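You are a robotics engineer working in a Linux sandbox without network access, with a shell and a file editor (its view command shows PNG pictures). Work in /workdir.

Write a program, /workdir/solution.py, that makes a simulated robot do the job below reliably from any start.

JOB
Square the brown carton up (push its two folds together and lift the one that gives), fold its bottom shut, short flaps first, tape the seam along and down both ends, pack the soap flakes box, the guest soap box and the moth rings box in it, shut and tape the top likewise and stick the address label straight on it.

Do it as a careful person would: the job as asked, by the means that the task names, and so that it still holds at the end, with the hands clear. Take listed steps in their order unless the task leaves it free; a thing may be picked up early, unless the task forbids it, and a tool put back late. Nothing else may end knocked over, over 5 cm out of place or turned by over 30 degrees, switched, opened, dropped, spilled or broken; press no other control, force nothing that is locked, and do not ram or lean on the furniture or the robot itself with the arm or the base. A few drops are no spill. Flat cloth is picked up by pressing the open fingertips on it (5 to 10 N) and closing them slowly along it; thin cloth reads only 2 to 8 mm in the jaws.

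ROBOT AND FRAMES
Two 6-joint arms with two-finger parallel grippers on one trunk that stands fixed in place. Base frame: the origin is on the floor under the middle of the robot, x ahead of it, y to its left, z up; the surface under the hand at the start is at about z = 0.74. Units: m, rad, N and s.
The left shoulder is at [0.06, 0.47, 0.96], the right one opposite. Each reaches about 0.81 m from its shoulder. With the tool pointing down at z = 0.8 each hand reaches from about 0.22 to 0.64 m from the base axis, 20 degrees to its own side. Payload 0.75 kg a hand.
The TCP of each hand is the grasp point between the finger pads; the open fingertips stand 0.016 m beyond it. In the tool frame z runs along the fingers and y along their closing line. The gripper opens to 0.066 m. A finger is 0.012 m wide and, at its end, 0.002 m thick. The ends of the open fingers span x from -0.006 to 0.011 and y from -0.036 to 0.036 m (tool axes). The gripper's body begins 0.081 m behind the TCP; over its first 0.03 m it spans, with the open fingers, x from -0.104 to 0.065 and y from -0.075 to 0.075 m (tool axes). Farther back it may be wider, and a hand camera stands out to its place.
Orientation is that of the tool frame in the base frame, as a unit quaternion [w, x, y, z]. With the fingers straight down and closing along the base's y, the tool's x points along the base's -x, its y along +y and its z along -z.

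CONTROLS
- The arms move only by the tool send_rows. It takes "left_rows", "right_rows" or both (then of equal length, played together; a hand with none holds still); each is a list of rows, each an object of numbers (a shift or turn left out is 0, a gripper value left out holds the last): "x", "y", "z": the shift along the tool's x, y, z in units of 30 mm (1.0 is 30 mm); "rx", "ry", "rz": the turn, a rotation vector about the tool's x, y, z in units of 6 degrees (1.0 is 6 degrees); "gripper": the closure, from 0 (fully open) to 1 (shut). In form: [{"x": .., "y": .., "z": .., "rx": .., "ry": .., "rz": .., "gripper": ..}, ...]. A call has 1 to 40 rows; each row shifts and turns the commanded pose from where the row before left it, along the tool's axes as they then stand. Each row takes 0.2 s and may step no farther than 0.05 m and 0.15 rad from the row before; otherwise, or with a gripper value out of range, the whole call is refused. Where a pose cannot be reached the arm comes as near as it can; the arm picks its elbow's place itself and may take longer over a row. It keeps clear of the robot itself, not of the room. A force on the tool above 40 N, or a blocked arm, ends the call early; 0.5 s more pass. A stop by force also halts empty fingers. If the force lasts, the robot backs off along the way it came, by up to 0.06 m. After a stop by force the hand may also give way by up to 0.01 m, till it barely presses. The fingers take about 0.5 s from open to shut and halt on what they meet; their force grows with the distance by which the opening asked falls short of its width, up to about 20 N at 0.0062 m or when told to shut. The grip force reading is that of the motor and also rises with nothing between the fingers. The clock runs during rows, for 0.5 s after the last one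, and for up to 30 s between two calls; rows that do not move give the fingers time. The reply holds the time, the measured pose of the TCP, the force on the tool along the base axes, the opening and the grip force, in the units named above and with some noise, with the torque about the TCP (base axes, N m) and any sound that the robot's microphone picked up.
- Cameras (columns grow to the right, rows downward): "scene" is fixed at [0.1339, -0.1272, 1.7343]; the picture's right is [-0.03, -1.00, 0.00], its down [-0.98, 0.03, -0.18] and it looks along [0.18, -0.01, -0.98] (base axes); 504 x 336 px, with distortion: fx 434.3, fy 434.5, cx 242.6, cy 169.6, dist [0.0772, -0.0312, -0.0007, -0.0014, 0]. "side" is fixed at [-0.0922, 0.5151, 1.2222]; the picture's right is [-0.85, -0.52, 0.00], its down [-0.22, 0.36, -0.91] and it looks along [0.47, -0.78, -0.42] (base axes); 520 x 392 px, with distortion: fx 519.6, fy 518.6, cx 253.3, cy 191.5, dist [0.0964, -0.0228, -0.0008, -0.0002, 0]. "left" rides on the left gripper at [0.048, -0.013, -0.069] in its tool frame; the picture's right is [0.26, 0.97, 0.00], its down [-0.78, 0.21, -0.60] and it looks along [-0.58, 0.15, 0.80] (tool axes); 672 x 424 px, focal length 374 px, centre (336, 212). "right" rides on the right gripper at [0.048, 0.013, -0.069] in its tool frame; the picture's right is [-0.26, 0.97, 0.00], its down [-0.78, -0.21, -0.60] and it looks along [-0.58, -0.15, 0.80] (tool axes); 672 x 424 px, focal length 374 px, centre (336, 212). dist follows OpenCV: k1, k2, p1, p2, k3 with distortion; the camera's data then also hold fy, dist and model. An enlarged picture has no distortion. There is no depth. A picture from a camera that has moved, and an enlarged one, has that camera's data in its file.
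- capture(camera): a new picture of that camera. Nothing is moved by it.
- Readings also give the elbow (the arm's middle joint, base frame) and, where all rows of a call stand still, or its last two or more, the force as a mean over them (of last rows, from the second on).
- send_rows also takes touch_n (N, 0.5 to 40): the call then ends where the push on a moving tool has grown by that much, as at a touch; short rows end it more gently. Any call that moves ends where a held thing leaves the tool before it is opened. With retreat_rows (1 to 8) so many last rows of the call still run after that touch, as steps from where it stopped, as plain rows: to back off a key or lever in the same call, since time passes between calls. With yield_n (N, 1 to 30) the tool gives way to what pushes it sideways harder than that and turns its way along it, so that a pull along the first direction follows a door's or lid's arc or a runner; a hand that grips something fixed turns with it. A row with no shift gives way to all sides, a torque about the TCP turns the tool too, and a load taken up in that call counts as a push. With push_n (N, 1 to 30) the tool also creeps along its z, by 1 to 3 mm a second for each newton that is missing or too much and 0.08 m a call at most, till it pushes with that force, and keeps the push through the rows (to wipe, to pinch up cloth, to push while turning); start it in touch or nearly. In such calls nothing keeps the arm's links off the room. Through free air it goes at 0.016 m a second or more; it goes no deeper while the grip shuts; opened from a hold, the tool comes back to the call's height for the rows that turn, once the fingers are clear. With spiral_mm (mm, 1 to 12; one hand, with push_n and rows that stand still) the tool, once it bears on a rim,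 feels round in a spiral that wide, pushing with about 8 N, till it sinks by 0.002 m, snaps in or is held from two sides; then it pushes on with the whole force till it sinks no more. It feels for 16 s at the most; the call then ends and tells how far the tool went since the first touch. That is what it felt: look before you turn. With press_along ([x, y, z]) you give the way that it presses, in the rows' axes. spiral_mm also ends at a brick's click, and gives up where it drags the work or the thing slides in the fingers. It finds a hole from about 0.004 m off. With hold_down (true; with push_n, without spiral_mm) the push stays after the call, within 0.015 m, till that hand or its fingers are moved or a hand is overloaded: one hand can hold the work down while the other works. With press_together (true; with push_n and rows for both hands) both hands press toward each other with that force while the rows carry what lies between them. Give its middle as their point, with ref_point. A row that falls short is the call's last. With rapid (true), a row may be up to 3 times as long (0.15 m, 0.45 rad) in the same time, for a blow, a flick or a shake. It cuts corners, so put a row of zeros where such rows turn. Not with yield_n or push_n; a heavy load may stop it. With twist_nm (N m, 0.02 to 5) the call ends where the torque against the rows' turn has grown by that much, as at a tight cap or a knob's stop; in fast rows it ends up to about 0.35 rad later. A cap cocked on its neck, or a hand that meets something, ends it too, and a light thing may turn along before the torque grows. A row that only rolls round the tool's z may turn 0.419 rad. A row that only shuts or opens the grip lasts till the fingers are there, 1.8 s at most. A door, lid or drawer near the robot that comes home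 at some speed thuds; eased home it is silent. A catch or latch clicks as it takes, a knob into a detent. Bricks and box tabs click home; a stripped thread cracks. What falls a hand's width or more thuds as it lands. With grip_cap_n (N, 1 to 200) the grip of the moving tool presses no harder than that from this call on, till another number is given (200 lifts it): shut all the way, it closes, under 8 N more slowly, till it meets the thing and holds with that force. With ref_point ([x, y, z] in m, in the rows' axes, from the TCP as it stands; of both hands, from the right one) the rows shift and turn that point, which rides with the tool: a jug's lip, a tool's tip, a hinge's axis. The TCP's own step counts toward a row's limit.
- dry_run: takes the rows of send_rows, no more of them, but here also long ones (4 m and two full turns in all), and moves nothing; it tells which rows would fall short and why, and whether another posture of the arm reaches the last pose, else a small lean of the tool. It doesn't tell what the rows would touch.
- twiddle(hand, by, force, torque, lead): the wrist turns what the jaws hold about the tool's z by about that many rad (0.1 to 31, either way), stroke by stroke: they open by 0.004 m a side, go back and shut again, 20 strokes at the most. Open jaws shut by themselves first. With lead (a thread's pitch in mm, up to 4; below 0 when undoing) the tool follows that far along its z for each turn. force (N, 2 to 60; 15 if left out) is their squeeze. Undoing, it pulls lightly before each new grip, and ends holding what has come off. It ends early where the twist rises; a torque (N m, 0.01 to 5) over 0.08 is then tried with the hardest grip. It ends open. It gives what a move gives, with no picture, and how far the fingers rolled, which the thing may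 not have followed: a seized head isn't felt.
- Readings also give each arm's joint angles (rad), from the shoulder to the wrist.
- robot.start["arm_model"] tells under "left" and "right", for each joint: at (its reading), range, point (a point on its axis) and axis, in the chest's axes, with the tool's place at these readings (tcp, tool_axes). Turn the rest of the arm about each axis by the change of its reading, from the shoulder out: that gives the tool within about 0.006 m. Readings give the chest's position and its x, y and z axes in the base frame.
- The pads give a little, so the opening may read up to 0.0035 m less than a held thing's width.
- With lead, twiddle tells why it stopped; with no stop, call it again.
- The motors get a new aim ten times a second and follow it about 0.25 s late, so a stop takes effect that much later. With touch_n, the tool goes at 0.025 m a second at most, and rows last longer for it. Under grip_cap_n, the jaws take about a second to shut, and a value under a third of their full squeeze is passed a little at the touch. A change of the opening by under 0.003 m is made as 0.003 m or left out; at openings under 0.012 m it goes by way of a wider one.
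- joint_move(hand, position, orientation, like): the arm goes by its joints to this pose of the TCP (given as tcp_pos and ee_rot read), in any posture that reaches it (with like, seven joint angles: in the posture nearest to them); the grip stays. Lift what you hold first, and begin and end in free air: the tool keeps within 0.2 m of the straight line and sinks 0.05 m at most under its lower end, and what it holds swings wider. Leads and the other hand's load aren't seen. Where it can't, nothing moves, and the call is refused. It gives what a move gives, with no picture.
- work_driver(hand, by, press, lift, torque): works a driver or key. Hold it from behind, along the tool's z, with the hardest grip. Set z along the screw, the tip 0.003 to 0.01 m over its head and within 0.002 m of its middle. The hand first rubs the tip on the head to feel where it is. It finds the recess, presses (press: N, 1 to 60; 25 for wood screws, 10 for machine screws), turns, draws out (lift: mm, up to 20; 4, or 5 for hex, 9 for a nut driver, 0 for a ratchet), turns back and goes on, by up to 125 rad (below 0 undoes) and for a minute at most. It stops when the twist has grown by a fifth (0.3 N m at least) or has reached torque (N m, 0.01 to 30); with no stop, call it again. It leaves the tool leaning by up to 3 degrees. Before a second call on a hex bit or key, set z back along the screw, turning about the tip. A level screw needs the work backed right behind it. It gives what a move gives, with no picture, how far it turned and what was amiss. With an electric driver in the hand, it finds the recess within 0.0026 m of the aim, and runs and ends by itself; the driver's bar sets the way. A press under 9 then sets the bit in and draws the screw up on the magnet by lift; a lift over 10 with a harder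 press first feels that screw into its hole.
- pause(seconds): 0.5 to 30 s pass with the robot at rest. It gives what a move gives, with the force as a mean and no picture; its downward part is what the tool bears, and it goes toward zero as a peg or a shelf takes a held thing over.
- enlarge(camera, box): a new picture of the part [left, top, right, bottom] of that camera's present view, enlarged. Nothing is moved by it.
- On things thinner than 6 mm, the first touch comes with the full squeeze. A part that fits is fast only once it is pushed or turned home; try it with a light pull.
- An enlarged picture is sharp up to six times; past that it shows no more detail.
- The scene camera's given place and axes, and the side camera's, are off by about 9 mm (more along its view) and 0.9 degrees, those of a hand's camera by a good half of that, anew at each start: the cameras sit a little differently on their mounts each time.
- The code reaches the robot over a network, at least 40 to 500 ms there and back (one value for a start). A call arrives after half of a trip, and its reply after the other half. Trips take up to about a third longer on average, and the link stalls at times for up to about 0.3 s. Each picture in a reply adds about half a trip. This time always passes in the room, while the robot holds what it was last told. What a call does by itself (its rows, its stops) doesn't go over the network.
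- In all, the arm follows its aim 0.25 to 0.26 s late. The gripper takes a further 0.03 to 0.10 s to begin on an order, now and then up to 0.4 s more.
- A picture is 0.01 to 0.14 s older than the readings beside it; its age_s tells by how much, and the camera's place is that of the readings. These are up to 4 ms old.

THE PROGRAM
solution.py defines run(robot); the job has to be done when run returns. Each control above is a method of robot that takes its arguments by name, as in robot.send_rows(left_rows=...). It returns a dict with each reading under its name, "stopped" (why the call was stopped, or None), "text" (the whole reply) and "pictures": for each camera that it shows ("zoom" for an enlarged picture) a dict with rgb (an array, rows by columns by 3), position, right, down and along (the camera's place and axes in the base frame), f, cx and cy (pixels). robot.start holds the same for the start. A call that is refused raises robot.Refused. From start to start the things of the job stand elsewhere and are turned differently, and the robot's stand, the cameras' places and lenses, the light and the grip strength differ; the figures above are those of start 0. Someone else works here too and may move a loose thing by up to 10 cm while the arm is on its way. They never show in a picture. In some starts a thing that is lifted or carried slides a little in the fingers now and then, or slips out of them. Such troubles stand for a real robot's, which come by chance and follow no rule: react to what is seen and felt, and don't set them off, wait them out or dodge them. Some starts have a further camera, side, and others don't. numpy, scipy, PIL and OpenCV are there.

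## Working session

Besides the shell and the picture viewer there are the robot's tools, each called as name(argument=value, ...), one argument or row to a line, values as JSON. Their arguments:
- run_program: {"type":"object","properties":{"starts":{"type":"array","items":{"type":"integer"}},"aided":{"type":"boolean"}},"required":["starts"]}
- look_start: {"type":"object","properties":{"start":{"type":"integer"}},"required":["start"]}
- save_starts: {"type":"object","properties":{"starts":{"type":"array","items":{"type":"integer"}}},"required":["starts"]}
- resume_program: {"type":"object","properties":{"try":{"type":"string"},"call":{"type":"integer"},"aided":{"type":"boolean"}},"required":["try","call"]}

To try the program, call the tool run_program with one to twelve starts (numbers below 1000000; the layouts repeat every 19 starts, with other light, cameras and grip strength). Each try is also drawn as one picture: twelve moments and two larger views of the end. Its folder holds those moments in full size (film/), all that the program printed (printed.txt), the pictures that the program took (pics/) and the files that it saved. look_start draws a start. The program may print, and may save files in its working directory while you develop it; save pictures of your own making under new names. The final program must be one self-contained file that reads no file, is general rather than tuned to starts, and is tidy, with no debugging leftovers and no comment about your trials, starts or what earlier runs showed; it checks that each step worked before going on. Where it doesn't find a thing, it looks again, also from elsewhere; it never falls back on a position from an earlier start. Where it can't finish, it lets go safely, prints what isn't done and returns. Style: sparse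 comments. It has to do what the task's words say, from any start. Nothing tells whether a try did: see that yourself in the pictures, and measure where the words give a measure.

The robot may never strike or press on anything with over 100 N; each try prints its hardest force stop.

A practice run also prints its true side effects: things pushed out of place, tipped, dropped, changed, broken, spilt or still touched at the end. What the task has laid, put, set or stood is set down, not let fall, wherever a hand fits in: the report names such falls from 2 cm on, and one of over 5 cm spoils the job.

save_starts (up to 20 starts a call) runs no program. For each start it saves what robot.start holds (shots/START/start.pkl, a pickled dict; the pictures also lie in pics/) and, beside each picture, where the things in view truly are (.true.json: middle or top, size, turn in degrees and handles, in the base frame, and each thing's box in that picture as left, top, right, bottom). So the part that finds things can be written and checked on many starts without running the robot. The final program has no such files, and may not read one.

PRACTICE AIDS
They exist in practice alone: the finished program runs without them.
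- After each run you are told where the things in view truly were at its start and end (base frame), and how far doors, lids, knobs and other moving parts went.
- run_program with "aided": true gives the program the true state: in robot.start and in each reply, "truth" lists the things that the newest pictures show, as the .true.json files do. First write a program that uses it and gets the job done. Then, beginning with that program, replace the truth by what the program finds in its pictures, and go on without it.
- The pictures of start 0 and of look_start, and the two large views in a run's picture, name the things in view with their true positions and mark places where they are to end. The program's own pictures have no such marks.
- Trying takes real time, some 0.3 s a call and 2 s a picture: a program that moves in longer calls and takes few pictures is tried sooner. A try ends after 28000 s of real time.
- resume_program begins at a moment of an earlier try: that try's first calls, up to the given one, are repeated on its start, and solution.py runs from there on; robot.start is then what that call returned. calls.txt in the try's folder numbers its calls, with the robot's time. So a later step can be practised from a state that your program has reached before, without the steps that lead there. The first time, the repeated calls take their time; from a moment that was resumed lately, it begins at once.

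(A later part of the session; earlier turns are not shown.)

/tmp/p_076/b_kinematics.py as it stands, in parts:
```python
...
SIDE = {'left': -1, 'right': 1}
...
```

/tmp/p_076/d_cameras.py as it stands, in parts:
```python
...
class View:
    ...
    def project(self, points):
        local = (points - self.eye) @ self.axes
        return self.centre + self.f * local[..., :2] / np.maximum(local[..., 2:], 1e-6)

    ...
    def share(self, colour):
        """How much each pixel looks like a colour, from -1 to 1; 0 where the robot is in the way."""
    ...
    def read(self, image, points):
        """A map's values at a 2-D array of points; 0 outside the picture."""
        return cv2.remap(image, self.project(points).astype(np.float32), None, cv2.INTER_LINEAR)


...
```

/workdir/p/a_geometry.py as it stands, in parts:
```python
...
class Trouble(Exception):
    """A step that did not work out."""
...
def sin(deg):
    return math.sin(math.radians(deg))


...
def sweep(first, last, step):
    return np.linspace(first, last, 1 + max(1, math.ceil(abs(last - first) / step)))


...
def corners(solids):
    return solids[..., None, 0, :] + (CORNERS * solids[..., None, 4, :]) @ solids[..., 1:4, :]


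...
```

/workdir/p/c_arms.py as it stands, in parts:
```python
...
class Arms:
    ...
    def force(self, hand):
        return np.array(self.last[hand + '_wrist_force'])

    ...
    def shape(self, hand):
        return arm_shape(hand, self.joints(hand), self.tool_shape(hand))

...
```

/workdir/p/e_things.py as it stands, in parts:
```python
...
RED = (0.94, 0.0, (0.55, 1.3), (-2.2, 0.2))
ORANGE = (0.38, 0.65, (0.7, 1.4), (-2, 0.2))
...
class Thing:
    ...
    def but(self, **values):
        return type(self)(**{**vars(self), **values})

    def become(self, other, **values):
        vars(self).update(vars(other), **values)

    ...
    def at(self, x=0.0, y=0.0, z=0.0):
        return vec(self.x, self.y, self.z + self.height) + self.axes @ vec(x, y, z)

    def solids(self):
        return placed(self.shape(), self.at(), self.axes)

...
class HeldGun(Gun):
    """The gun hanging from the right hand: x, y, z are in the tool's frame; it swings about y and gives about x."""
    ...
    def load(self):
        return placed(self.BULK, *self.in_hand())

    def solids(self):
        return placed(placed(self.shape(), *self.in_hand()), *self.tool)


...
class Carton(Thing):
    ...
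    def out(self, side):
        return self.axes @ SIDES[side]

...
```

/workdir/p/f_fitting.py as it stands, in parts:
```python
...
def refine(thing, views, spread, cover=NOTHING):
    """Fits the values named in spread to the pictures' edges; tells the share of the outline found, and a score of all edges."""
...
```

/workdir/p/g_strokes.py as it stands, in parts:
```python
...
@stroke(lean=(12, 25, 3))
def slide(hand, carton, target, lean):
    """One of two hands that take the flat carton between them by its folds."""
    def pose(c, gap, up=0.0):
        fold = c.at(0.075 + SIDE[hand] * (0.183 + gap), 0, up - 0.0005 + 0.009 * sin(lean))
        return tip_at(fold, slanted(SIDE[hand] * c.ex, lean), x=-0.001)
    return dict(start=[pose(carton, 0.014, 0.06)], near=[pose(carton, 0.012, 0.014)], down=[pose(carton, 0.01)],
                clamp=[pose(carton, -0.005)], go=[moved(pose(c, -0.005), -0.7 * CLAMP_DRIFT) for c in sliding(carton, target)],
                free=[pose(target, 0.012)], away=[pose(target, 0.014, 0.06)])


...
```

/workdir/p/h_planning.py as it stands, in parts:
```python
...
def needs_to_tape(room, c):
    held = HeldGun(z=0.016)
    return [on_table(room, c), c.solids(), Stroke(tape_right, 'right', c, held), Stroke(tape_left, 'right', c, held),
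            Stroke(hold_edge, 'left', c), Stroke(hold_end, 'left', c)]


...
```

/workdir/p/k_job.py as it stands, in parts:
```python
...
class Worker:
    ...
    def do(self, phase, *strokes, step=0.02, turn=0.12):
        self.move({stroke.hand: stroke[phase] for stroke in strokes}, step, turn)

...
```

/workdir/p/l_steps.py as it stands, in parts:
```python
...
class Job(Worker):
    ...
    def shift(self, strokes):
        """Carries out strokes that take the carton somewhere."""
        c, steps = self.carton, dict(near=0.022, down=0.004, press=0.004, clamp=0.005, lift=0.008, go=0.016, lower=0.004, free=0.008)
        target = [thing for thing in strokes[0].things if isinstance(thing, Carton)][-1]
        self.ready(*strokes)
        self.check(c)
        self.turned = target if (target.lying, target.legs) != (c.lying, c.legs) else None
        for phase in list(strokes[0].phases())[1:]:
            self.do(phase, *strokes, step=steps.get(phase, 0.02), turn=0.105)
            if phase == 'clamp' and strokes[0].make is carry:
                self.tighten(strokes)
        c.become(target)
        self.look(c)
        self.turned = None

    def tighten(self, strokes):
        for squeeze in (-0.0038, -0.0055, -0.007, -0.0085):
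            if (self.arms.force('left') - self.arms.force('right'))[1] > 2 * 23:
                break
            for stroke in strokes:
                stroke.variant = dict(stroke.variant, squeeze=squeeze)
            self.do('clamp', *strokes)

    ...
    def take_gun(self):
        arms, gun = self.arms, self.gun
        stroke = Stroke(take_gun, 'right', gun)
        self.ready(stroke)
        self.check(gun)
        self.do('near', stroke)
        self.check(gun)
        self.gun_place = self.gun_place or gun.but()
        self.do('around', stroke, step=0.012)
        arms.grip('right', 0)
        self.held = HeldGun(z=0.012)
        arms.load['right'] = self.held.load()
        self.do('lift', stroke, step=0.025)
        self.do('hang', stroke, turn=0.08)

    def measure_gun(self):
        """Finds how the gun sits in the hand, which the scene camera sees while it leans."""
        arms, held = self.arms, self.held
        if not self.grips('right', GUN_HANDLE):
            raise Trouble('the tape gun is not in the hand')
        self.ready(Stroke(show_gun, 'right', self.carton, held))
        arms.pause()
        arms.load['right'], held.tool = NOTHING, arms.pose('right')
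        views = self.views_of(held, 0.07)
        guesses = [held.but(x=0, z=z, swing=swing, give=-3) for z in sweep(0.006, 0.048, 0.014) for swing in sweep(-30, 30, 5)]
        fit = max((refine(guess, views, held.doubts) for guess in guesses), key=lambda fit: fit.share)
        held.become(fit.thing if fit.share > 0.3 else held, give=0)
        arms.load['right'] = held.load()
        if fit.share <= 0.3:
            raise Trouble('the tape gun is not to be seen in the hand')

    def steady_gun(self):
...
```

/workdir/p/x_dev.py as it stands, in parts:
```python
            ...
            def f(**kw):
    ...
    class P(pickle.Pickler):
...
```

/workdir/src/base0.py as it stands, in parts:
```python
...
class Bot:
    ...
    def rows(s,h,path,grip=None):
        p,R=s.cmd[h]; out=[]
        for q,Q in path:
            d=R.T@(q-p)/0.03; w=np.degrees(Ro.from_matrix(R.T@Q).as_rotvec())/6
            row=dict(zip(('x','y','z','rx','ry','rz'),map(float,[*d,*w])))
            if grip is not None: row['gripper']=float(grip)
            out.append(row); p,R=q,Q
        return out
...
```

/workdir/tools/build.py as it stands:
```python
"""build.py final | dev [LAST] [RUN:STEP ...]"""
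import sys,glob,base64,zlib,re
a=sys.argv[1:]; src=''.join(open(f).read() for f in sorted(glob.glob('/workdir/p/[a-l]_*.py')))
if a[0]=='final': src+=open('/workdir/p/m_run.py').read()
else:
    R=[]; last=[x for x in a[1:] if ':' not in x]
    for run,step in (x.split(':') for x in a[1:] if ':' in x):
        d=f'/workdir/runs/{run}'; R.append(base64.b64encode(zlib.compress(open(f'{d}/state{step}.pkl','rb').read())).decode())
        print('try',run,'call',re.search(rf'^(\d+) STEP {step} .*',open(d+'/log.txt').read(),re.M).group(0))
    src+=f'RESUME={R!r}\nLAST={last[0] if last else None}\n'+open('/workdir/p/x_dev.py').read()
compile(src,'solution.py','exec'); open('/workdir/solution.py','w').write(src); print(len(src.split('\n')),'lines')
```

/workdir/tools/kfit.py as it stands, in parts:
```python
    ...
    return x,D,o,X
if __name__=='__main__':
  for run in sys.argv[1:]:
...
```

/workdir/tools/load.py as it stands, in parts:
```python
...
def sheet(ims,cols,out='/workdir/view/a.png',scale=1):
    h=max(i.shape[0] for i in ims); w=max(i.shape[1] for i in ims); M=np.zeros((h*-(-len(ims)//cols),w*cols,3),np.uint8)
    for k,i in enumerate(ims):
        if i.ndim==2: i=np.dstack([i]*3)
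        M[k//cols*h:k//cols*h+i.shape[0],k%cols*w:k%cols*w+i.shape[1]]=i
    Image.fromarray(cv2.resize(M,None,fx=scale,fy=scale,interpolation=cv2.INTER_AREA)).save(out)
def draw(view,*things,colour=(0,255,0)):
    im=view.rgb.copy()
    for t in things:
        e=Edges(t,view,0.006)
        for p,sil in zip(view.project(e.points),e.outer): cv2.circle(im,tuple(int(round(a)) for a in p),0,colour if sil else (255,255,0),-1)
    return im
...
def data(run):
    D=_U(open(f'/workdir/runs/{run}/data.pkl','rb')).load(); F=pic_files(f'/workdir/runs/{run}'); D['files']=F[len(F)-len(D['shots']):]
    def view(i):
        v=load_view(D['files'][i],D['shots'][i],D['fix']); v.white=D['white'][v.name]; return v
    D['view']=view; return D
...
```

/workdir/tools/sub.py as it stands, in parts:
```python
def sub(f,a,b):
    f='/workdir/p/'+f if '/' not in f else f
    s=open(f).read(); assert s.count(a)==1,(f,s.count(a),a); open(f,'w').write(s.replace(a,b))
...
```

```bash
cd /workdir && export OMP_NUM_THREADS=1 && cat > /tmp/g1.py <<'E'
exec(open('/workdir/tools/load.py').read())
ims=[]
for run,i in (('091_start28',94),('091_start28',31),('091_start19',84)):
    D=data(run); n,tag,before,h,_,T,shots=D['looks'][i]
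    V=[D['view'](s) for s in shots]; print([v.name for v in V],[v.rgb.shape for v in V])
    for v in V:
        if v.name=='left': continue
        for t in (h,h.but(z=0.017)):
            im=draw(v,t); ims.append(cv2.resize(im,(480,int(480*im.shape[0]/im.shape[1]))))
sheet(ims,4)
E
python /tmp/g1.py
```

```text
['scene', 'left', 'right'] [(332, 504, 3), (424, 672, 3), (424, 672, 3)]
['scene', 'left', 'right'] [(332, 504, 3), (424, 672, 3), (424, 672, 3)]
['scene', 'left', 'right'] [(332, 504, 3), (424, 672, 3), (424, 672, 3)]
```

View /workdir/view/a.png

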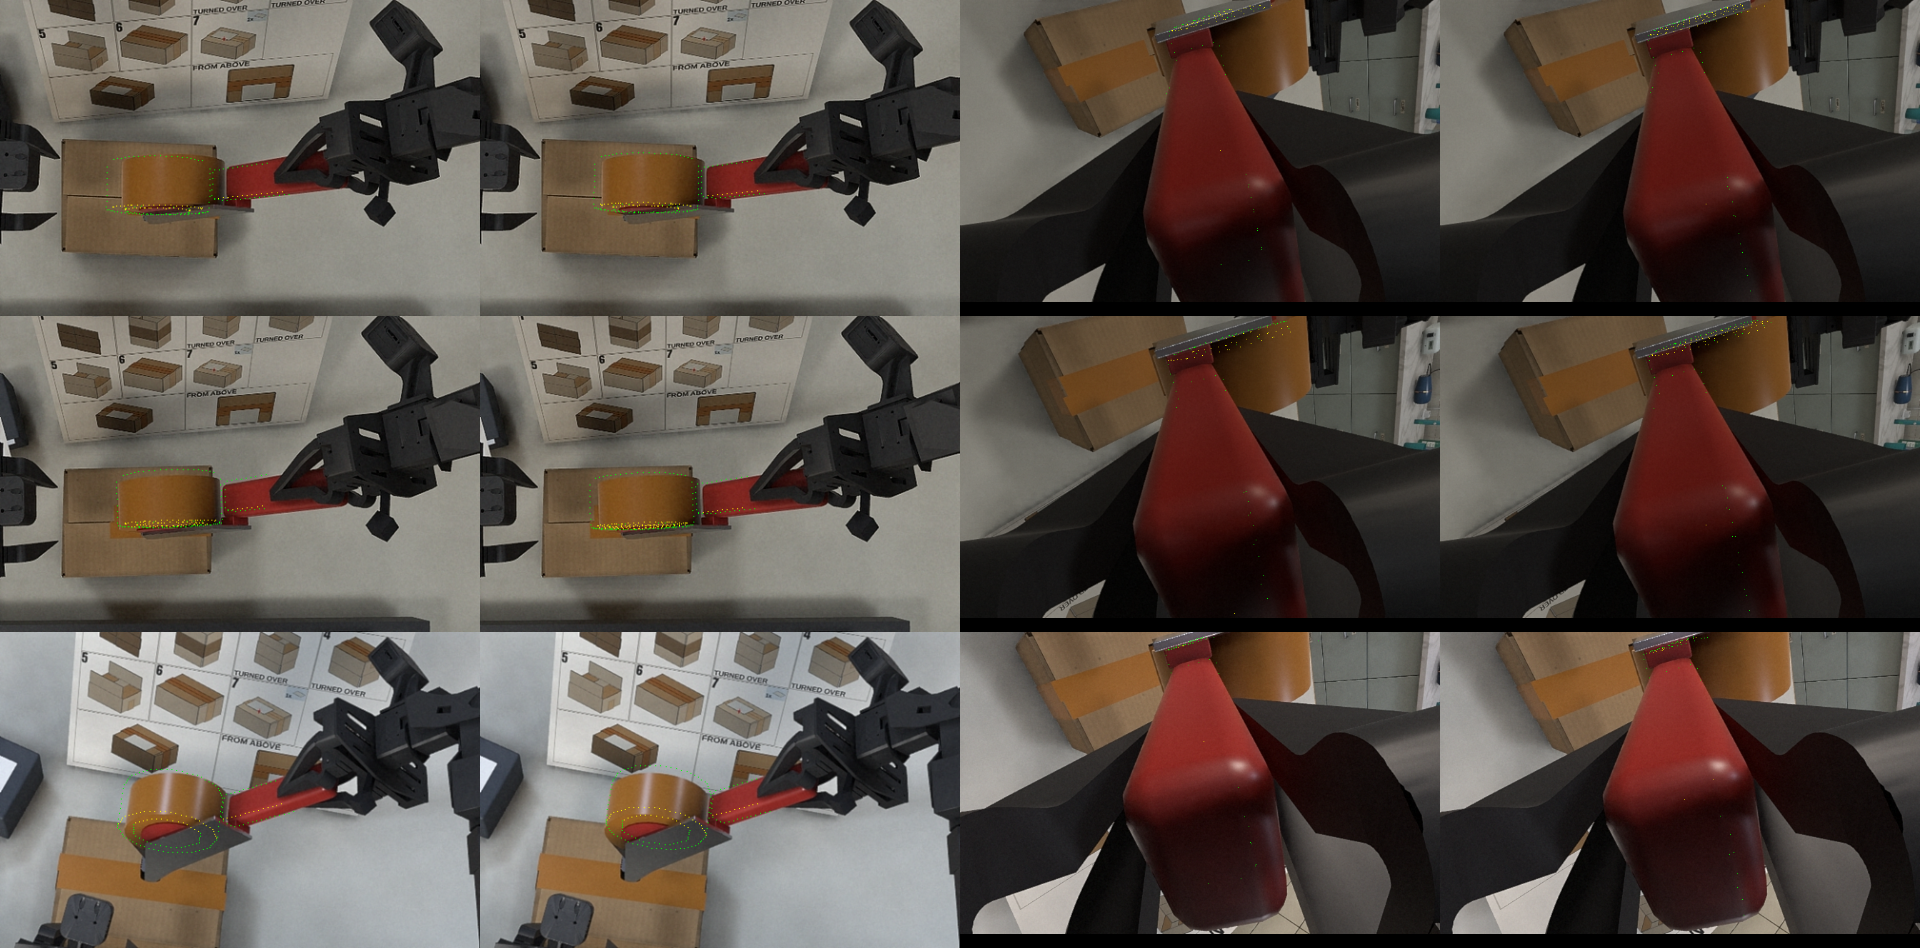

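```bash
cd /workdir && export OMP_NUM_THREADS=1 && cat > /tmp/g2.py <<'E'
exec(open('/workdir/tools/load.py').read())
import os
S=[]
for run in sorted(os.listdir('/workdir/runs')):
    if run[:3] not in ('091','089','088','090','083') or not os.path.exists(f'/workdir/runs/{run}/data.pkl'): continue
    try: D=data(run)
    except Exception as e: print(run,e); continue
    for i,(n,tag,before,h,_,T,shots) in enumerate(D['looks']):
        if isinstance(h,HeldGun) and T.get('red tape gun',{}).get('handles'):
            V=[D['view'](s) for s in shots]; g=T['red tape gun']; p,R=h.tool
            a,d=R.T@(np.array(g['handles'][0])-p),R.T@(np.array(g['centre'])-g['handles'][0])
            S.append((run,i,h,before,V,a,math.degrees(math.atan2(-d[0],d[2]))))
print(len(S))
pickle.dump(S,open('/tmp/gun.pkl','wb'))
ims=[]
for run,i,h,b,V,a,sw in S[::max(1,len(S)//12)][:12]:
    v=[v for v in V if v.name=='right'][0]
    im=v.rgb.copy(); P=v.project(corners(h.solids()[:1])[0]); cv2.polylines(im,[cv2.convexHull(P.astype(np.int32))],True,(0,255,0),2)
    ims+= [im,((v.share(RED)+1)*127).astype(np.uint8)]
sheet(ims,6,scale=0.47)
E
python /tmp/g2.py | tail -3
```

```text
089_start16 Ran out of input
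090_start17 Ran out of input
134
```

View /workdir/view/a.png

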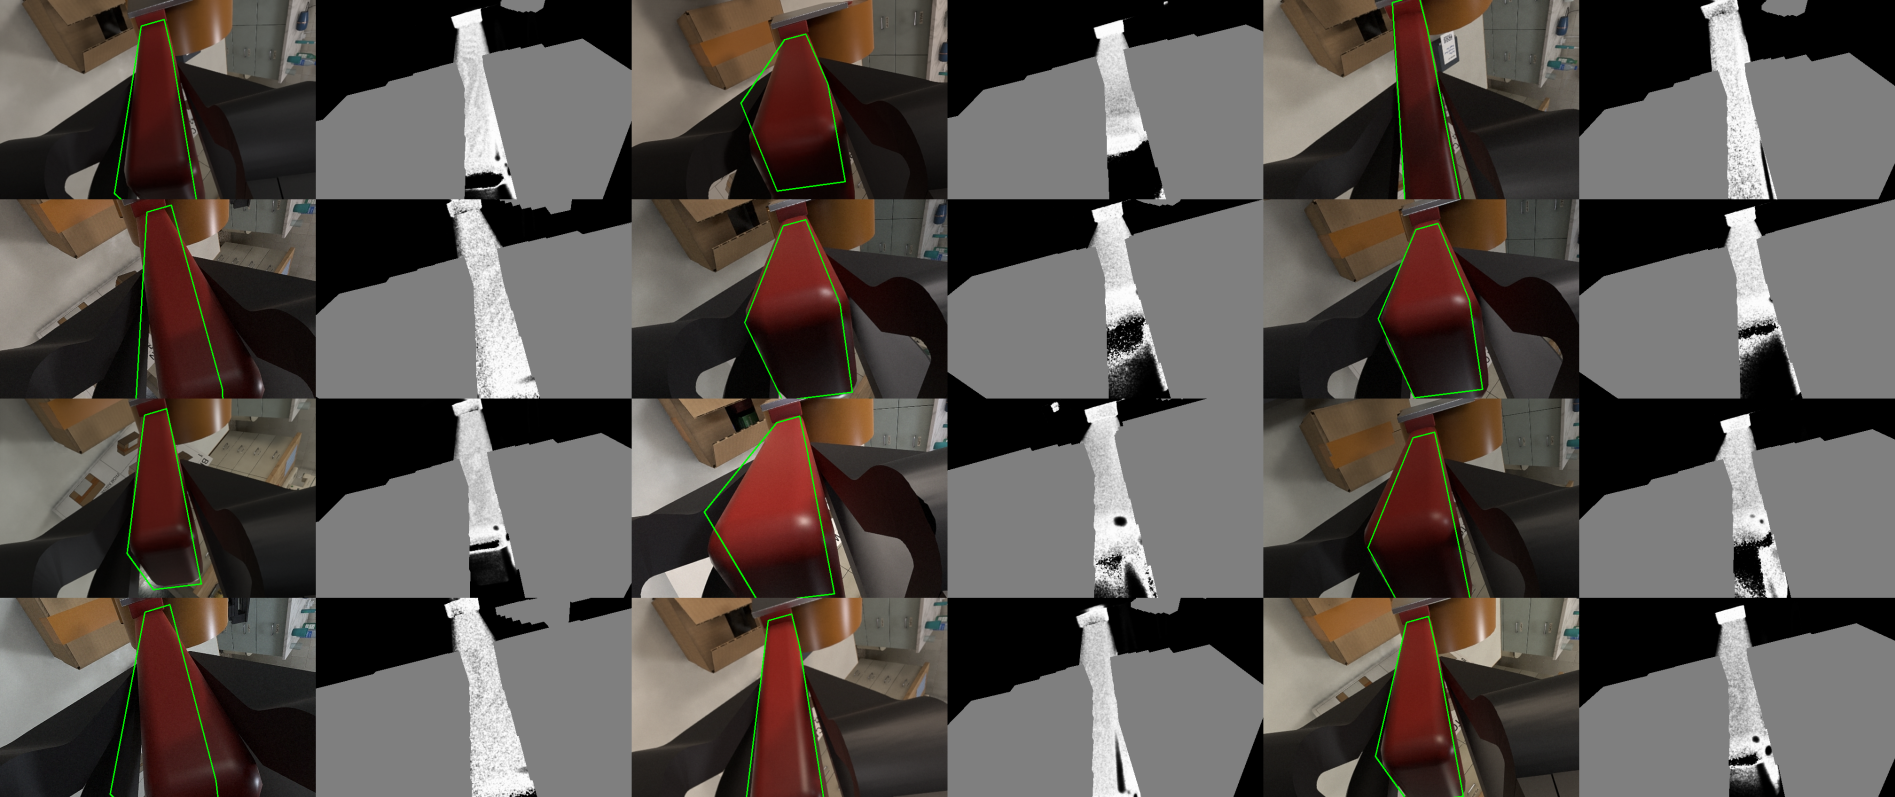

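```bash
cd /workdir && export OMP_NUM_THREADS=1 && cat > /tmp/g3.py <<'E'
exec(open('/workdir/tools/load.py').read())
S=pickle.load(open('/tmp/gun.pkl','rb'))
def report(name,Z_,show=False):
    r=np.array([z-a[2] for z,(run,i,h,b,V,a,sw) in zip(Z_,S)])*1e3; runs=np.array([s[0] for s in S]); med=r.copy()
    for u in set(runs): med[runs==u]=np.median(r[runs==u])
    d=r-med; print(name,'mad %.1f'%np.median(abs(d)),'rms %.1f'%d.std(),'>4:',(abs(d)>4).sum(),'>7:',(abs(d)>7).sum(),'mean off %.1f sd %.1f'%(med.mean(),med.std()))
    if show:
        for k in np.flatnonzero(abs(d)>4): print('   ',k,S[k][0],S[k][1],'z %.1f d %.1f'%(Z_[k]*1e3,d[k]))
    return d
def fill_score(t,v):
    total=0
    for colour,parts in ((RED,slice(0,1)),(ORANGE,slice(1,7))):
        mask=np.zeros(v.rgb.shape[:2],np.uint8)
        for P in corners(t.solids()[parts]): cv2.fillConvexPoly(mask,cv2.convexHull(v.project(P).astype(np.int32)),1)
        total+=v.share(colour)[mask>0].sum()
    return total
if __name__=='__main__' and len(sys.argv)==1:
    report('now',[s[2].z for s in S],True)
    zs=sweep(0,0.05,0.001); out=[]
    for run,i,h,b,V,a,sw in S:
        out.append(zs[np.argmax([fill_score(h.but(z=z,give=-3),V[0]) for z in zs])])
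    report('fill',out,True)
    ims=[]
    for k in (3,20,40,60,80,100):
        v=S[k][4][0]; ims+=[draw(v,S[k][2].but(z=out[k],give=-3)),np.dstack([(v.share(RED)+1)*127,(v.share(ORANGE)+1)*127,0*v.share(RED)]).astype(np.uint8)]
    sheet(ims,4,scale=0.9)
E
python /tmp/g3.py | tail -50
```

```text
now mad 1.6 rms 3.4 >4: 25 >7: 6 mean off 4.9 sd 3.0
    1 083_start15 31 z 19.2 d 5.7
    7 083_start16 31 z 18.2 d 6.0
    10 083_start16 74 z 16.9 d 10.5
    11 083_start16 77 z 19.3 d 9.8
    14 083_start16 88 z 20.0 d 9.2
    22 083_start18 27 z 17.6 d 4.7
    32 083_start26 29 z 11.3 d -4.5
    49 083_start31 88 z 11.4 d -6.3
    60 083_start4 34 z 16.8 d -6.3
    65 083_start9 31 z 27.8 d 6.3
    75 091_start19 40 z 9.8 d -5.5
    76 091_start19 43 z 10.7 d -9.4
    77 091_start19 77 z 19.6 d 5.1
    79 091_start19 84 z 29.7 d 4.4
    87 091_start28 31 z 5.4 d -6.2
    89 091_start28 43 z 6.3 d -5.0
    92 091_start28 58 z 7.6 d -5.2
    94 091_start28 94 z 29.0 d 15.2
    95 091_start28 97 z 9.4 d -8.4
    106 091_start33 34 z 12.5 d -4.7
    112 091_start35 36 z 12.2 d -5.1
    113 091_start35 68 z 13.1 d -4.0
    114 091_start35 72 z 21.0 d 5.8
    117 091_start36 33 z 20.0 d 4.2
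    125 091_start49 70 z 10.9 d -5.8
fill mad 1.1 rms 2.7 >4: 17 >7: 3 mean off 10.5 sd 8.0
    7 083_start16 31 z 15.0 d -4.5
    8 083_start16 34 z 17.0 d -5.2
    9 083_start16 70 z 20.0 d 5.2
    16 083_start16 96 z 23.0 d 5.2
    22 083_start18 27 z 22.0 d 5.6
    33 083_start26 33 z 13.0 d -4.9
    39 083_start30 31 z 50.0 d 5.2
    41 083_start30 78 z 39.0 d -8.2
    84 091_start22 74 z 10.0 d -4.1
    92 091_start28 58 z 16.0 d -7.0
    94 091_start28 94 z 13.0 d -11.0
    95 091_start28 97 z 24.0 d -4.0
    111 091_start35 33 z 11.0 d -6.3
    114 091_start35 72 z 16.0 d -4.6
    115 091_start35 75 z 32.0 d 6.9
    117 091_start36 33 z 12.0 d -8.6
    130 091_start50 38 z 28.0 d 5.3
```

View /workdir/view/a.png

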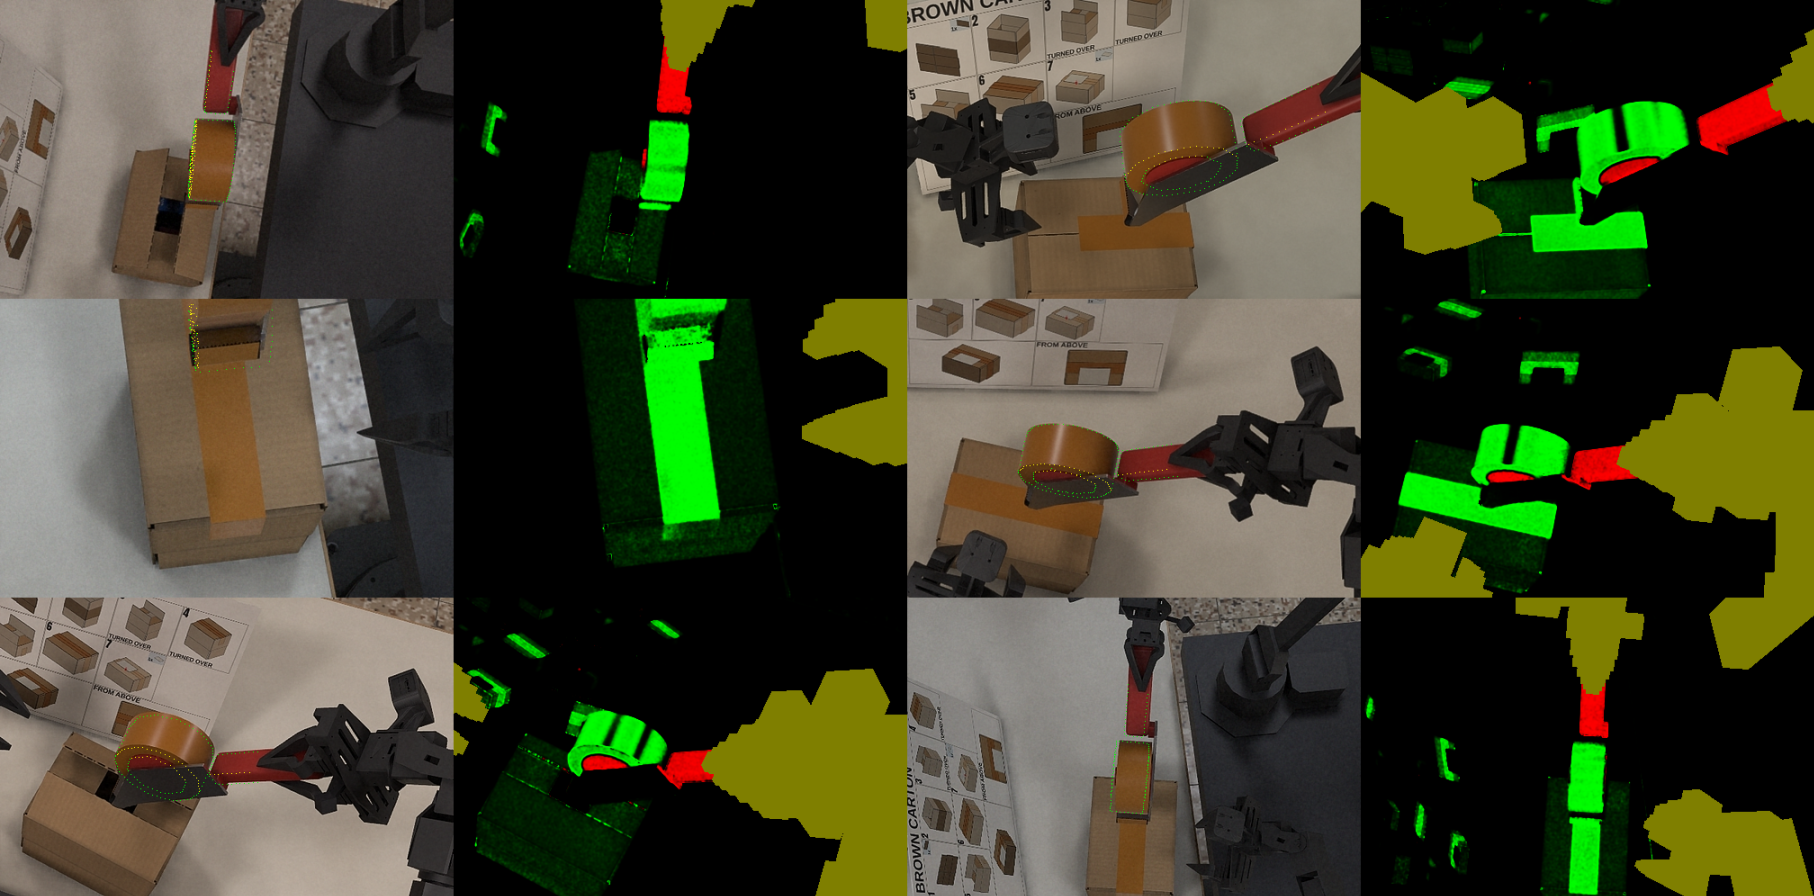

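```bash
cd /workdir && export OMP_NUM_THREADS=1 && cat > /tmp/g4.py <<'E'
import sys; sys.argv.append('x')
exec(open('/tmp/g3.py').read())
def red(t,v):
    mask=np.zeros(v.rgb.shape[:2],np.uint8)
    cv2.fillConvexPoly(mask,cv2.convexHull((16*v.project(corners(t.solids()[:1])[0])).astype(np.int32)),1,shift=4)
    return v.share(RED)[mask>0].sum()
zs=sweep(0,0.05,0.001); out=[]; rows={}
for run,i,h,b,V,a,sw in S:
    best=max((red(h.but(z=z,give=-3,x=0),V[0]),z) for z in zs); out.append(best[1])
    rows.setdefault(run,[]).append('%.0f/%.0f/%.0f'%(h.z*1e3,best[1]*1e3,a[2]*1e3))
report('red',out,True)
for k,v in rows.items(): print(k,*v)
E
python /tmp/g4.py | tail -50
```

```text
red mad 1.2 rms 2.8 >4: 16 >7: 8 mean off 7.2 sd 9.6
    10 083_start16 74 z 5.0 d -5.0
    30 083_start18 84 z 11.0 d -4.1
    33 083_start26 33 z 3.0 d -9.5
    36 083_start26 72 z 6.0 d -7.5
    43 083_start30 85 z 50.0 d -4.0
    59 083_start4 31 z 7.0 d -5.1
    62 083_start4 70 z 10.0 d -4.6
    117 091_start36 33 z 8.0 d -9.6
    120 091_start36 72 z 9.0 d -8.9
    122 091_start49 27 z 17.0 d 5.0
    128 091_start50 31 z 30.0 d 6.4
    129 091_start50 35 z 31.0 d 8.0
    130 091_start50 38 z 36.0 d 8.8
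    131 091_start50 72 z 17.0 d -6.4
    132 091_start50 76 z 16.0 d -8.0
    133 091_start50 79 z 19.0 d -7.4
083_start15 13/15/8 19/13/7 20/19/12 11/13/7 17/11/6 14/18/11
083_start16 8/9/5 18/14/9 16/18/11 7/11/4 17/5/3 19/14/6 8/12/5 8/15/6 20/17/7 8/13/7 7/15/7 15/17/9 10/16/8
083_start17 17/14/10 23/22/17 25/25/21
083_start18 18/14/9 16/13/10 17/18/13 17/18/14 12/13/10 19/12/11 19/18/15 10/10/7 18/11/12 22/20/20
083_start26 11/14/10 18/3/10 21/16/15 14/17/12 17/6/11 20/19/15
083_start30 6/50/-2 7/50/-1 7/50/3 7/50/1 10/50/0 9/50/5
083_start31 19/26/16 21/22/14 22/28/19 21/26/16 21/30/20 11/20/13 17/20/13 20/25/16 19/22/14 20/25/15 19/23/13 20/25/15 18/22/12 20/23/15
083_start4 13/16/11 18/7/10 17/17/17 18/19/13 19/10/12 30/27/22
083_start9 13/18/15 28/22/22 26/28/27 24/26/23 23/22/24 30/28/27 22/22/21 24/27/24 21/24/21 24/27/25
091_start19 13/18/7 10/14/7 11/21/12 20/18/7 18/14/7 30/24/17
091_start22 16/9/5 17/4/4 16/15/8 15/10/7 17/8/6 17/16/10
091_start28 15/15/13 5/11/12 17/17/15 6/13/12 16/15/13 9/13/11 8/16/13 16/16/15 29/12/14 9/18/18 17/18/16 17/20/19
091_start32 17/17/13 18/13/13 20/21/18 16/16/13 18/14/12 19/19/17
091_start33 16/14/11 17/13/10 13/16/13 16/15/12 17/14/12 19/19/15
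091_start35 14/12/5 13/9/6 12/17/11 13/15/11 21/11/9 19/21/14
091_start36 16/20/10 20/8/10 19/24/14 16/16/10 19/9/10 20/24/14
091_start49 15/17/3 18/10/2 19/15/7 11/15/5 18/12/3 19/17/8
091_start50 18/30/13 17/31/12 19/36/16 18/17/12 19/16/13 21/19/15
```

```bash
cd /workdir && export OMP_NUM_THREADS=1 && cat > /tmp/g5.py <<'E'
import sys; sys.argv.append('x')
exec(open('/tmp/g3.py').read())
F=[]
for run,i,h,b,V,a,sw in S:
    guesses=[h.but(x=0,z=z,swing=s,give=-3) for z in (0.006,0.016,0.026,0.036,0.046) for s in sweep(-30,30,5) if abs(s-sw)<8]
    F.append([(f.thing.z,f.thing.swing,f.thing.give,f.share,f.score,g.z) for g in guesses for f in [refine(g,V,h.doubts)]])
pickle.dump(F,open('/tmp/gunfits.pkl','wb'))
E
time python /tmp/g5.py | tail -5
cat > /tmp/g6.py <<'E'
import sys; sys.argv.append('x')
exec(open('/tmp/g3.py').read())
F=pickle.load(open('/tmp/gunfits.pkl','rb'))
for pen in (0,4,7,10,15):
  for low in (0.001,):
    out=[];rows={}
    for (run,i,h,b,V,a,sw),fits in zip(S,F):
        if b.z==0.012 and b.swing==0: prior=0.016
        z=max(fits,key=lambda f:f[3]-pen*abs(f[0]-prior))[0]
        prior=max(z,prior-low); out.append(prior); rows.setdefault(run,[]).append('%.0f/%.0f'%(prior*1e3,a[2]*1e3))
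    report(f'pen {pen} low {low}',out,pen==7)
    if pen==7:
        for k,v in rows.items(): print(k,*v)
E
python /tmp/g6.py | tail -60
```

```text
pen 0 low 0.001 mad 1.5 rms 3.5 >4: 22 >7: 7 mean off 6.4 sd 3.5
pen 4 low 0.001 mad 1.4 rms 2.2 >4: 13 >7: 0 mean off 6.0 sd 3.6
pen 7 low 0.001 mad 1.4 rms 2.2 >4: 10 >7: 0 mean off 5.8 sd 3.8
    17 083_start16 99 z 14.0 d -4.7
    40 083_start30 34 z 13.0 d -4.3
    43 083_start30 85 z 14.4 d -5.0
    60 083_start4 34 z 16.8 d -5.0
    75 091_start19 40 z 21.5 d 4.7
    87 091_start28 31 z 18.3 d 4.9
    88 091_start28 34 z 20.9 d 4.9
    97 091_start28 107 z 15.0 d -5.1
    105 091_start33 31 z 20.2 d 5.8
    120 091_start36 72 z 20.9 d 4.5
083_start15 16/8 17/7 18/12 15/7 16/6 15/11
083_start16 19/5 22/9 21/11 15/4 15/3 18/6 17/5 15/6 14/7 14/7 15/7 14/9 15/8
083_start17 16/10 23/17 27/21
083_start18 15/9 15/10 17/13 16/14 15/10 17/11 17/15 15/7 17/12 21/20
083_start26 15/10 17/10 19/15 15/12 16/11 17/15
083_start30 15/-2 14/-1 13/3 16/1 15/0 14/5
083_start31 16/16 18/14 19/19 17/16 19/20 16/13 16/13 19/16 18/14 18/15 18/13 19/15 17/12 18/15
083_start4 17/11 17/10 17/17 17/13 19/12 24/22
083_start9 15/15 21/22 23/27 23/23 25/24 30/27 21/21 23/24 21/21 24/25
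091_start19 16/7 22/7 21/12 18/7 17/7 25/17
091_start22 15/5 17/4 16/8 15/7 16/6 16/10
091_start28 15/13 18/12 21/15 15/12 14/13 15/11 14/13 15/15 17/14 17/18 15/16 15/19
091_start32 16/13 16/13 22/18 15/13 17/12 18/17
091_start33 15/11 20/10 19/13 15/12 18/12 18/15
091_start35 15/5 15/6 17/11 16/11 19/9 18/14
091_start36 15/10 17/10 18/14 15/10 21/10 21/14
091_start49 15/3 16/2 17/7 15/5 16/3 18/8
091_start50 16/13 16/12 18/16 17/12 20/13 21/15
pen 10 low 0.001 mad 1.4 rms 2.2 >4: 11 >7: 1 mean off 5.7 sd 3.8
pen 15 low 0.001 mad 1.3 rms 2.1 >4: 9 >7: 1 mean off 5.6 sd 3.8
real	0m48.695s
user	0m47.629s
sys	0m1.047s
```

```bash
cd /workdir && export OMP_NUM_THREADS=1 && cat tools/sub.py && python - <<'E'
exec(open('/workdir/tools/sub.py').read())
sub('l_steps.py','''        guesses = [held.but(x=0, z=z, swing=swing, give=-3) for z in sweep(0.006, 0.048, 0.014) for swing in sweep(-30, 30, 5)]
        fit = max((refine(guess, views, held.doubts) for guess in guesses), key=lambda fit: fit.share)
        held.become(fit.thing if fit.share > 0.3 else held, give=0)
        arms.load['right'] = held.load()
        if fit.share <= 0.3:
            raise Trouble('the tape gun is not to be seen in the hand')
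''','''        guesses = [held.but(x=0, z=z, swing=swing, give=-3) for z in sweep(0.016, 0.046, 0.01) for swing in sweep(-30, 30, 5)]
        fits = [fit for guess in guesses if (fit := refine(guess, views, held.doubts)).share > 0.3]
        if fits:
            # The gun seldom slides, and only outward.
            seen = max(fits, key=lambda fit: fit.share - min(7 * abs(fit.thing.z - held.z), 0.1)).thing
            held.become(seen, give=0, z=max(seen.z, held.z - 0.001))
        arms.load['right'] = held.load()
        if not fits:
            raise Trouble('the tape gun is not to be seen in the hand')
''')
sub('l_steps.py','HeldGun(z=0.012)','HeldGun(z=0.016)')
sub('g_strokes.py','''def slide(hand, carton, target, lean):
    """One of two hands that take the flat carton between them by its folds."""
    def pose(c, gap, up=0.0):
        fold = c.at(0.075 + SIDE[hand] * (0.183 + gap), 0, up - 0.0005 + 0.009 * sin(lean))
''','''def slide(hand, carton, target, lean, ease=0.0):
    """One of two hands that take the flat carton between them by its folds, of which the right one is thicker."""
    def pose(c, gap, up=0.0):
        fold = c.at(0.075 + SIDE[hand] * (0.183 + gap), 0, up + ease + 0.0007 + 0.0012 * SIDE[hand] + 0.009 * sin(lean))
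''')
sub('l_steps.py','''            if phase == 'clamp' and strokes[0].make is carry:
''','''            if phase == 'down':
                self.clear_table(strokes)
            if phase == 'clamp' and strokes[0].make is carry:
''')
sub('l_steps.py','''    def tighten(self, strokes):
''','''    def clear_table(self, strokes):
        """Raises fingertips that bear on the table, where they would stick."""
        for stroke in strokes:
            push = self.arms.force(stroke.hand)[2]
            if push > 7:
                stroke.variant = dict(stroke.variant, ease=0.0001 * (push + 3))
                self.do('down', stroke)

    def tighten(self, strokes):
''')
E
grep -n "^SIDE\b\|^SIDE =" p/*.py; python tools/build.py dev && python tools/smoke.py 2>&1 | tail -5; cat tools/smoke.py | head -30
```

```text
def sub(f,a,b):
    f='/workdir/p/'+f if '/' not in f else f
    s=open(f).read(); assert s.count(a)==1,(f,s.count(a),a); open(f,'w').write(s.replace(a,b))
def between(f,a,z,b):
    """replaces from a up to (not including) z; z=None: to the end"""
    f='/workdir/p/'+f if '/' not in f else f
    s=open(f).read(); assert s.count(a)==1,(f,s.count(a),a); i=s.index(a); j=len(s) if z is None else s.index(z,i+1); open(f,'w').write(s[:i]+b+s[j:])
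p/b_kinematics.py:4:SIDE = {'left': -1, 'right': 1}
2674 lines
finished | call 726 real 10
calls 727
"""runs the BUILT solution.py on the ideal robot with perception stubbed; forces one recover per step"""
import runpy,os,sys,pickle,types
os.makedirs('/tmp/smoke',exist_ok=True); os.chdir('/tmp/smoke')
G={'__name__':'sol'}; exec(compile(open('/workdir/solution.py').read(),'solution.py','exec'),G)
exec(open('/workdir/tools/dry.py').read(),D:={}); s=int(sys.argv[1]) if sys.argv[1:] else 5
T,leaflet,edges,fix=pickle.load(open(f'/workdir/shots/{s}/things.pkl','rb')); things={n:G[c](**v) for n,(c,v) in T.items()}
r=D['Fake'](G,s); Fit=G['Fit']; cur={}
def cal(j): cur['j']=j; j.room.put('unseen',G['NOTHING']); j.rest(*G['HANDS']); j.eyes.white={k:G['np'].zeros(3) for k in j.eyes.fix}; return ()
G['Worker'].calibrate=cal; G['survey']=lambda *a:(things,leaflet,edges)
G['search']=lambda t,*a:(t,1); G['refine']=lambda t,*a:Fit(t.but(swing=0) if isinstance(t,G['HeldGun']) else t,0.9,1); G['bare_ends']=lambda *a:[]; G['overlap']=lambda *a:0
G['find']=lambda v,*a:Fit(v[0],.9,1); G['Worker'].grips=lambda j,h,w:True; G['Carton'].variants=lambda c:[c]
r0=G['Worker'].ready; n=[0]
def ready(j,*a,**k):
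    n[0]+=1
    if sys.argv[2:] and n[0]%int(sys.argv[2])==0 and not k and a[0].make.__name__!='watch': raise G['Trouble']('test')
    return r0(j,*a,**k)
G['Worker'].ready=ready
G['run'](r); print('calls',r.calls)
if os.path.exists('log.txt'): os.system('grep -A12 FAILED log.txt | cut -c1-200')
```

```bash
cd /workdir && ls runs/091_start22 | head -30; ls runs/091_start22/film; ls runs/*.png 2>/dev/null | tail -3; cat runs/091_start22/printed.txt | tail -5
```

```text
calls.txt
data.pkl
film
film.png
log.txt
pics
printed.txt
solution.py
state0.pkl
state1.pkl
state10.pkl
state11.pkl
state12.pkl
state13.pkl
state14.pkl
state15.pkl
state16.pkl
state2.pkl
state3.pkl
state4.pkl
state5.pkl
state6.pkl
state7.pkl
state8.pkl
state9.pkl
00_0s.png
01_47s.png
02_108s.png
03_164s.png
04_268s.png
05_374s.png
06_575s.png
07_792s.png
08_983s.png
09_1151s.png
10_1423s.png
11_1596s.png
finished | call 798 real 1892
```

View /workdir/runs/091_start22/film.png

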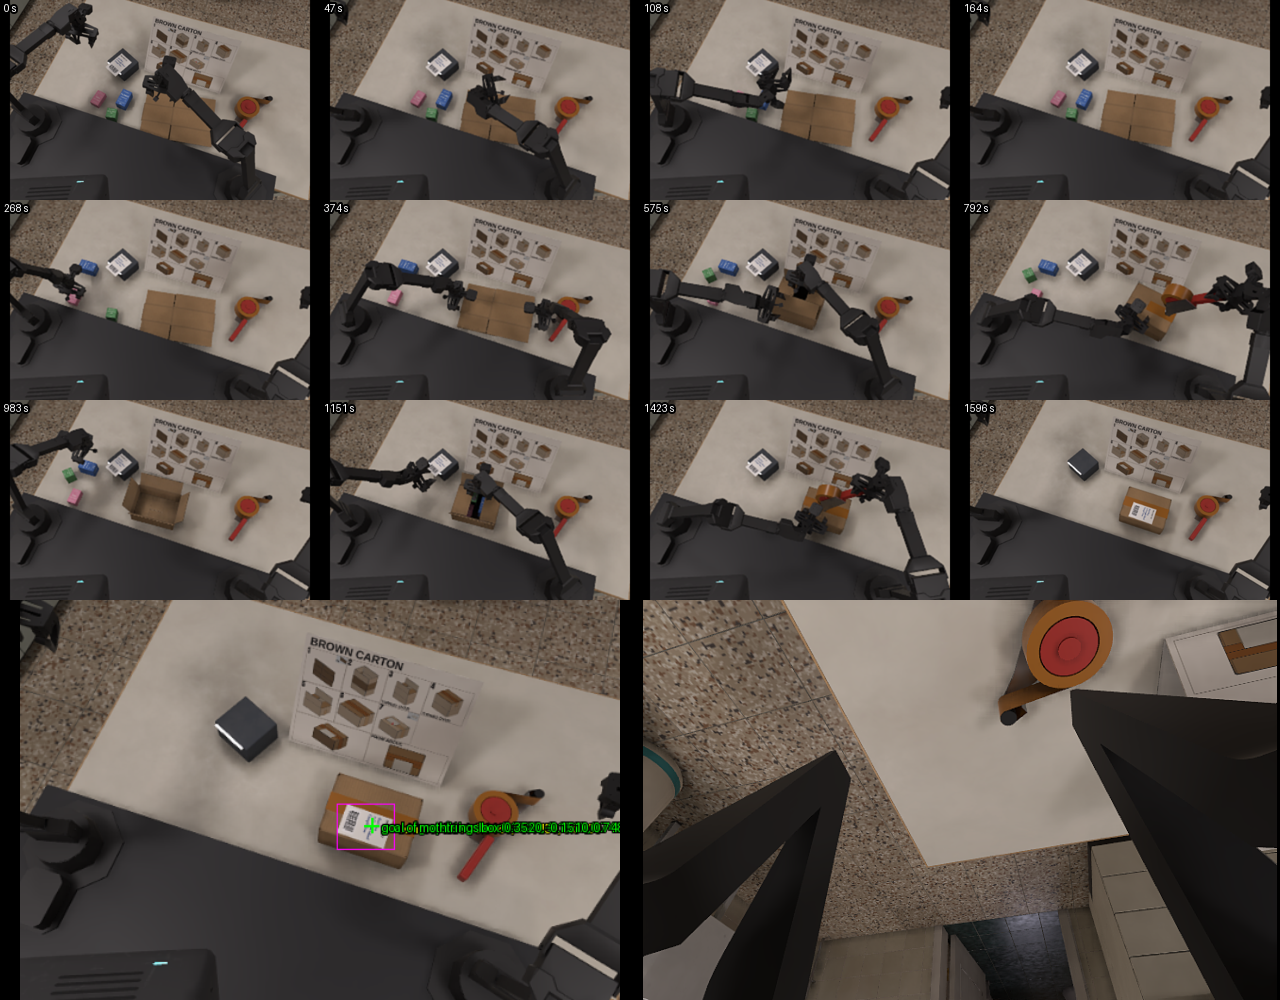

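```bash
cd /workdir && export OMP_NUM_THREADS=1 && grep -c clear_table solution.py && grep -n "RESUME=\|^LAST" solution.py | cut -c1-80
```

```text
2
2576:RESUME=[]
2577:LAST=None
```

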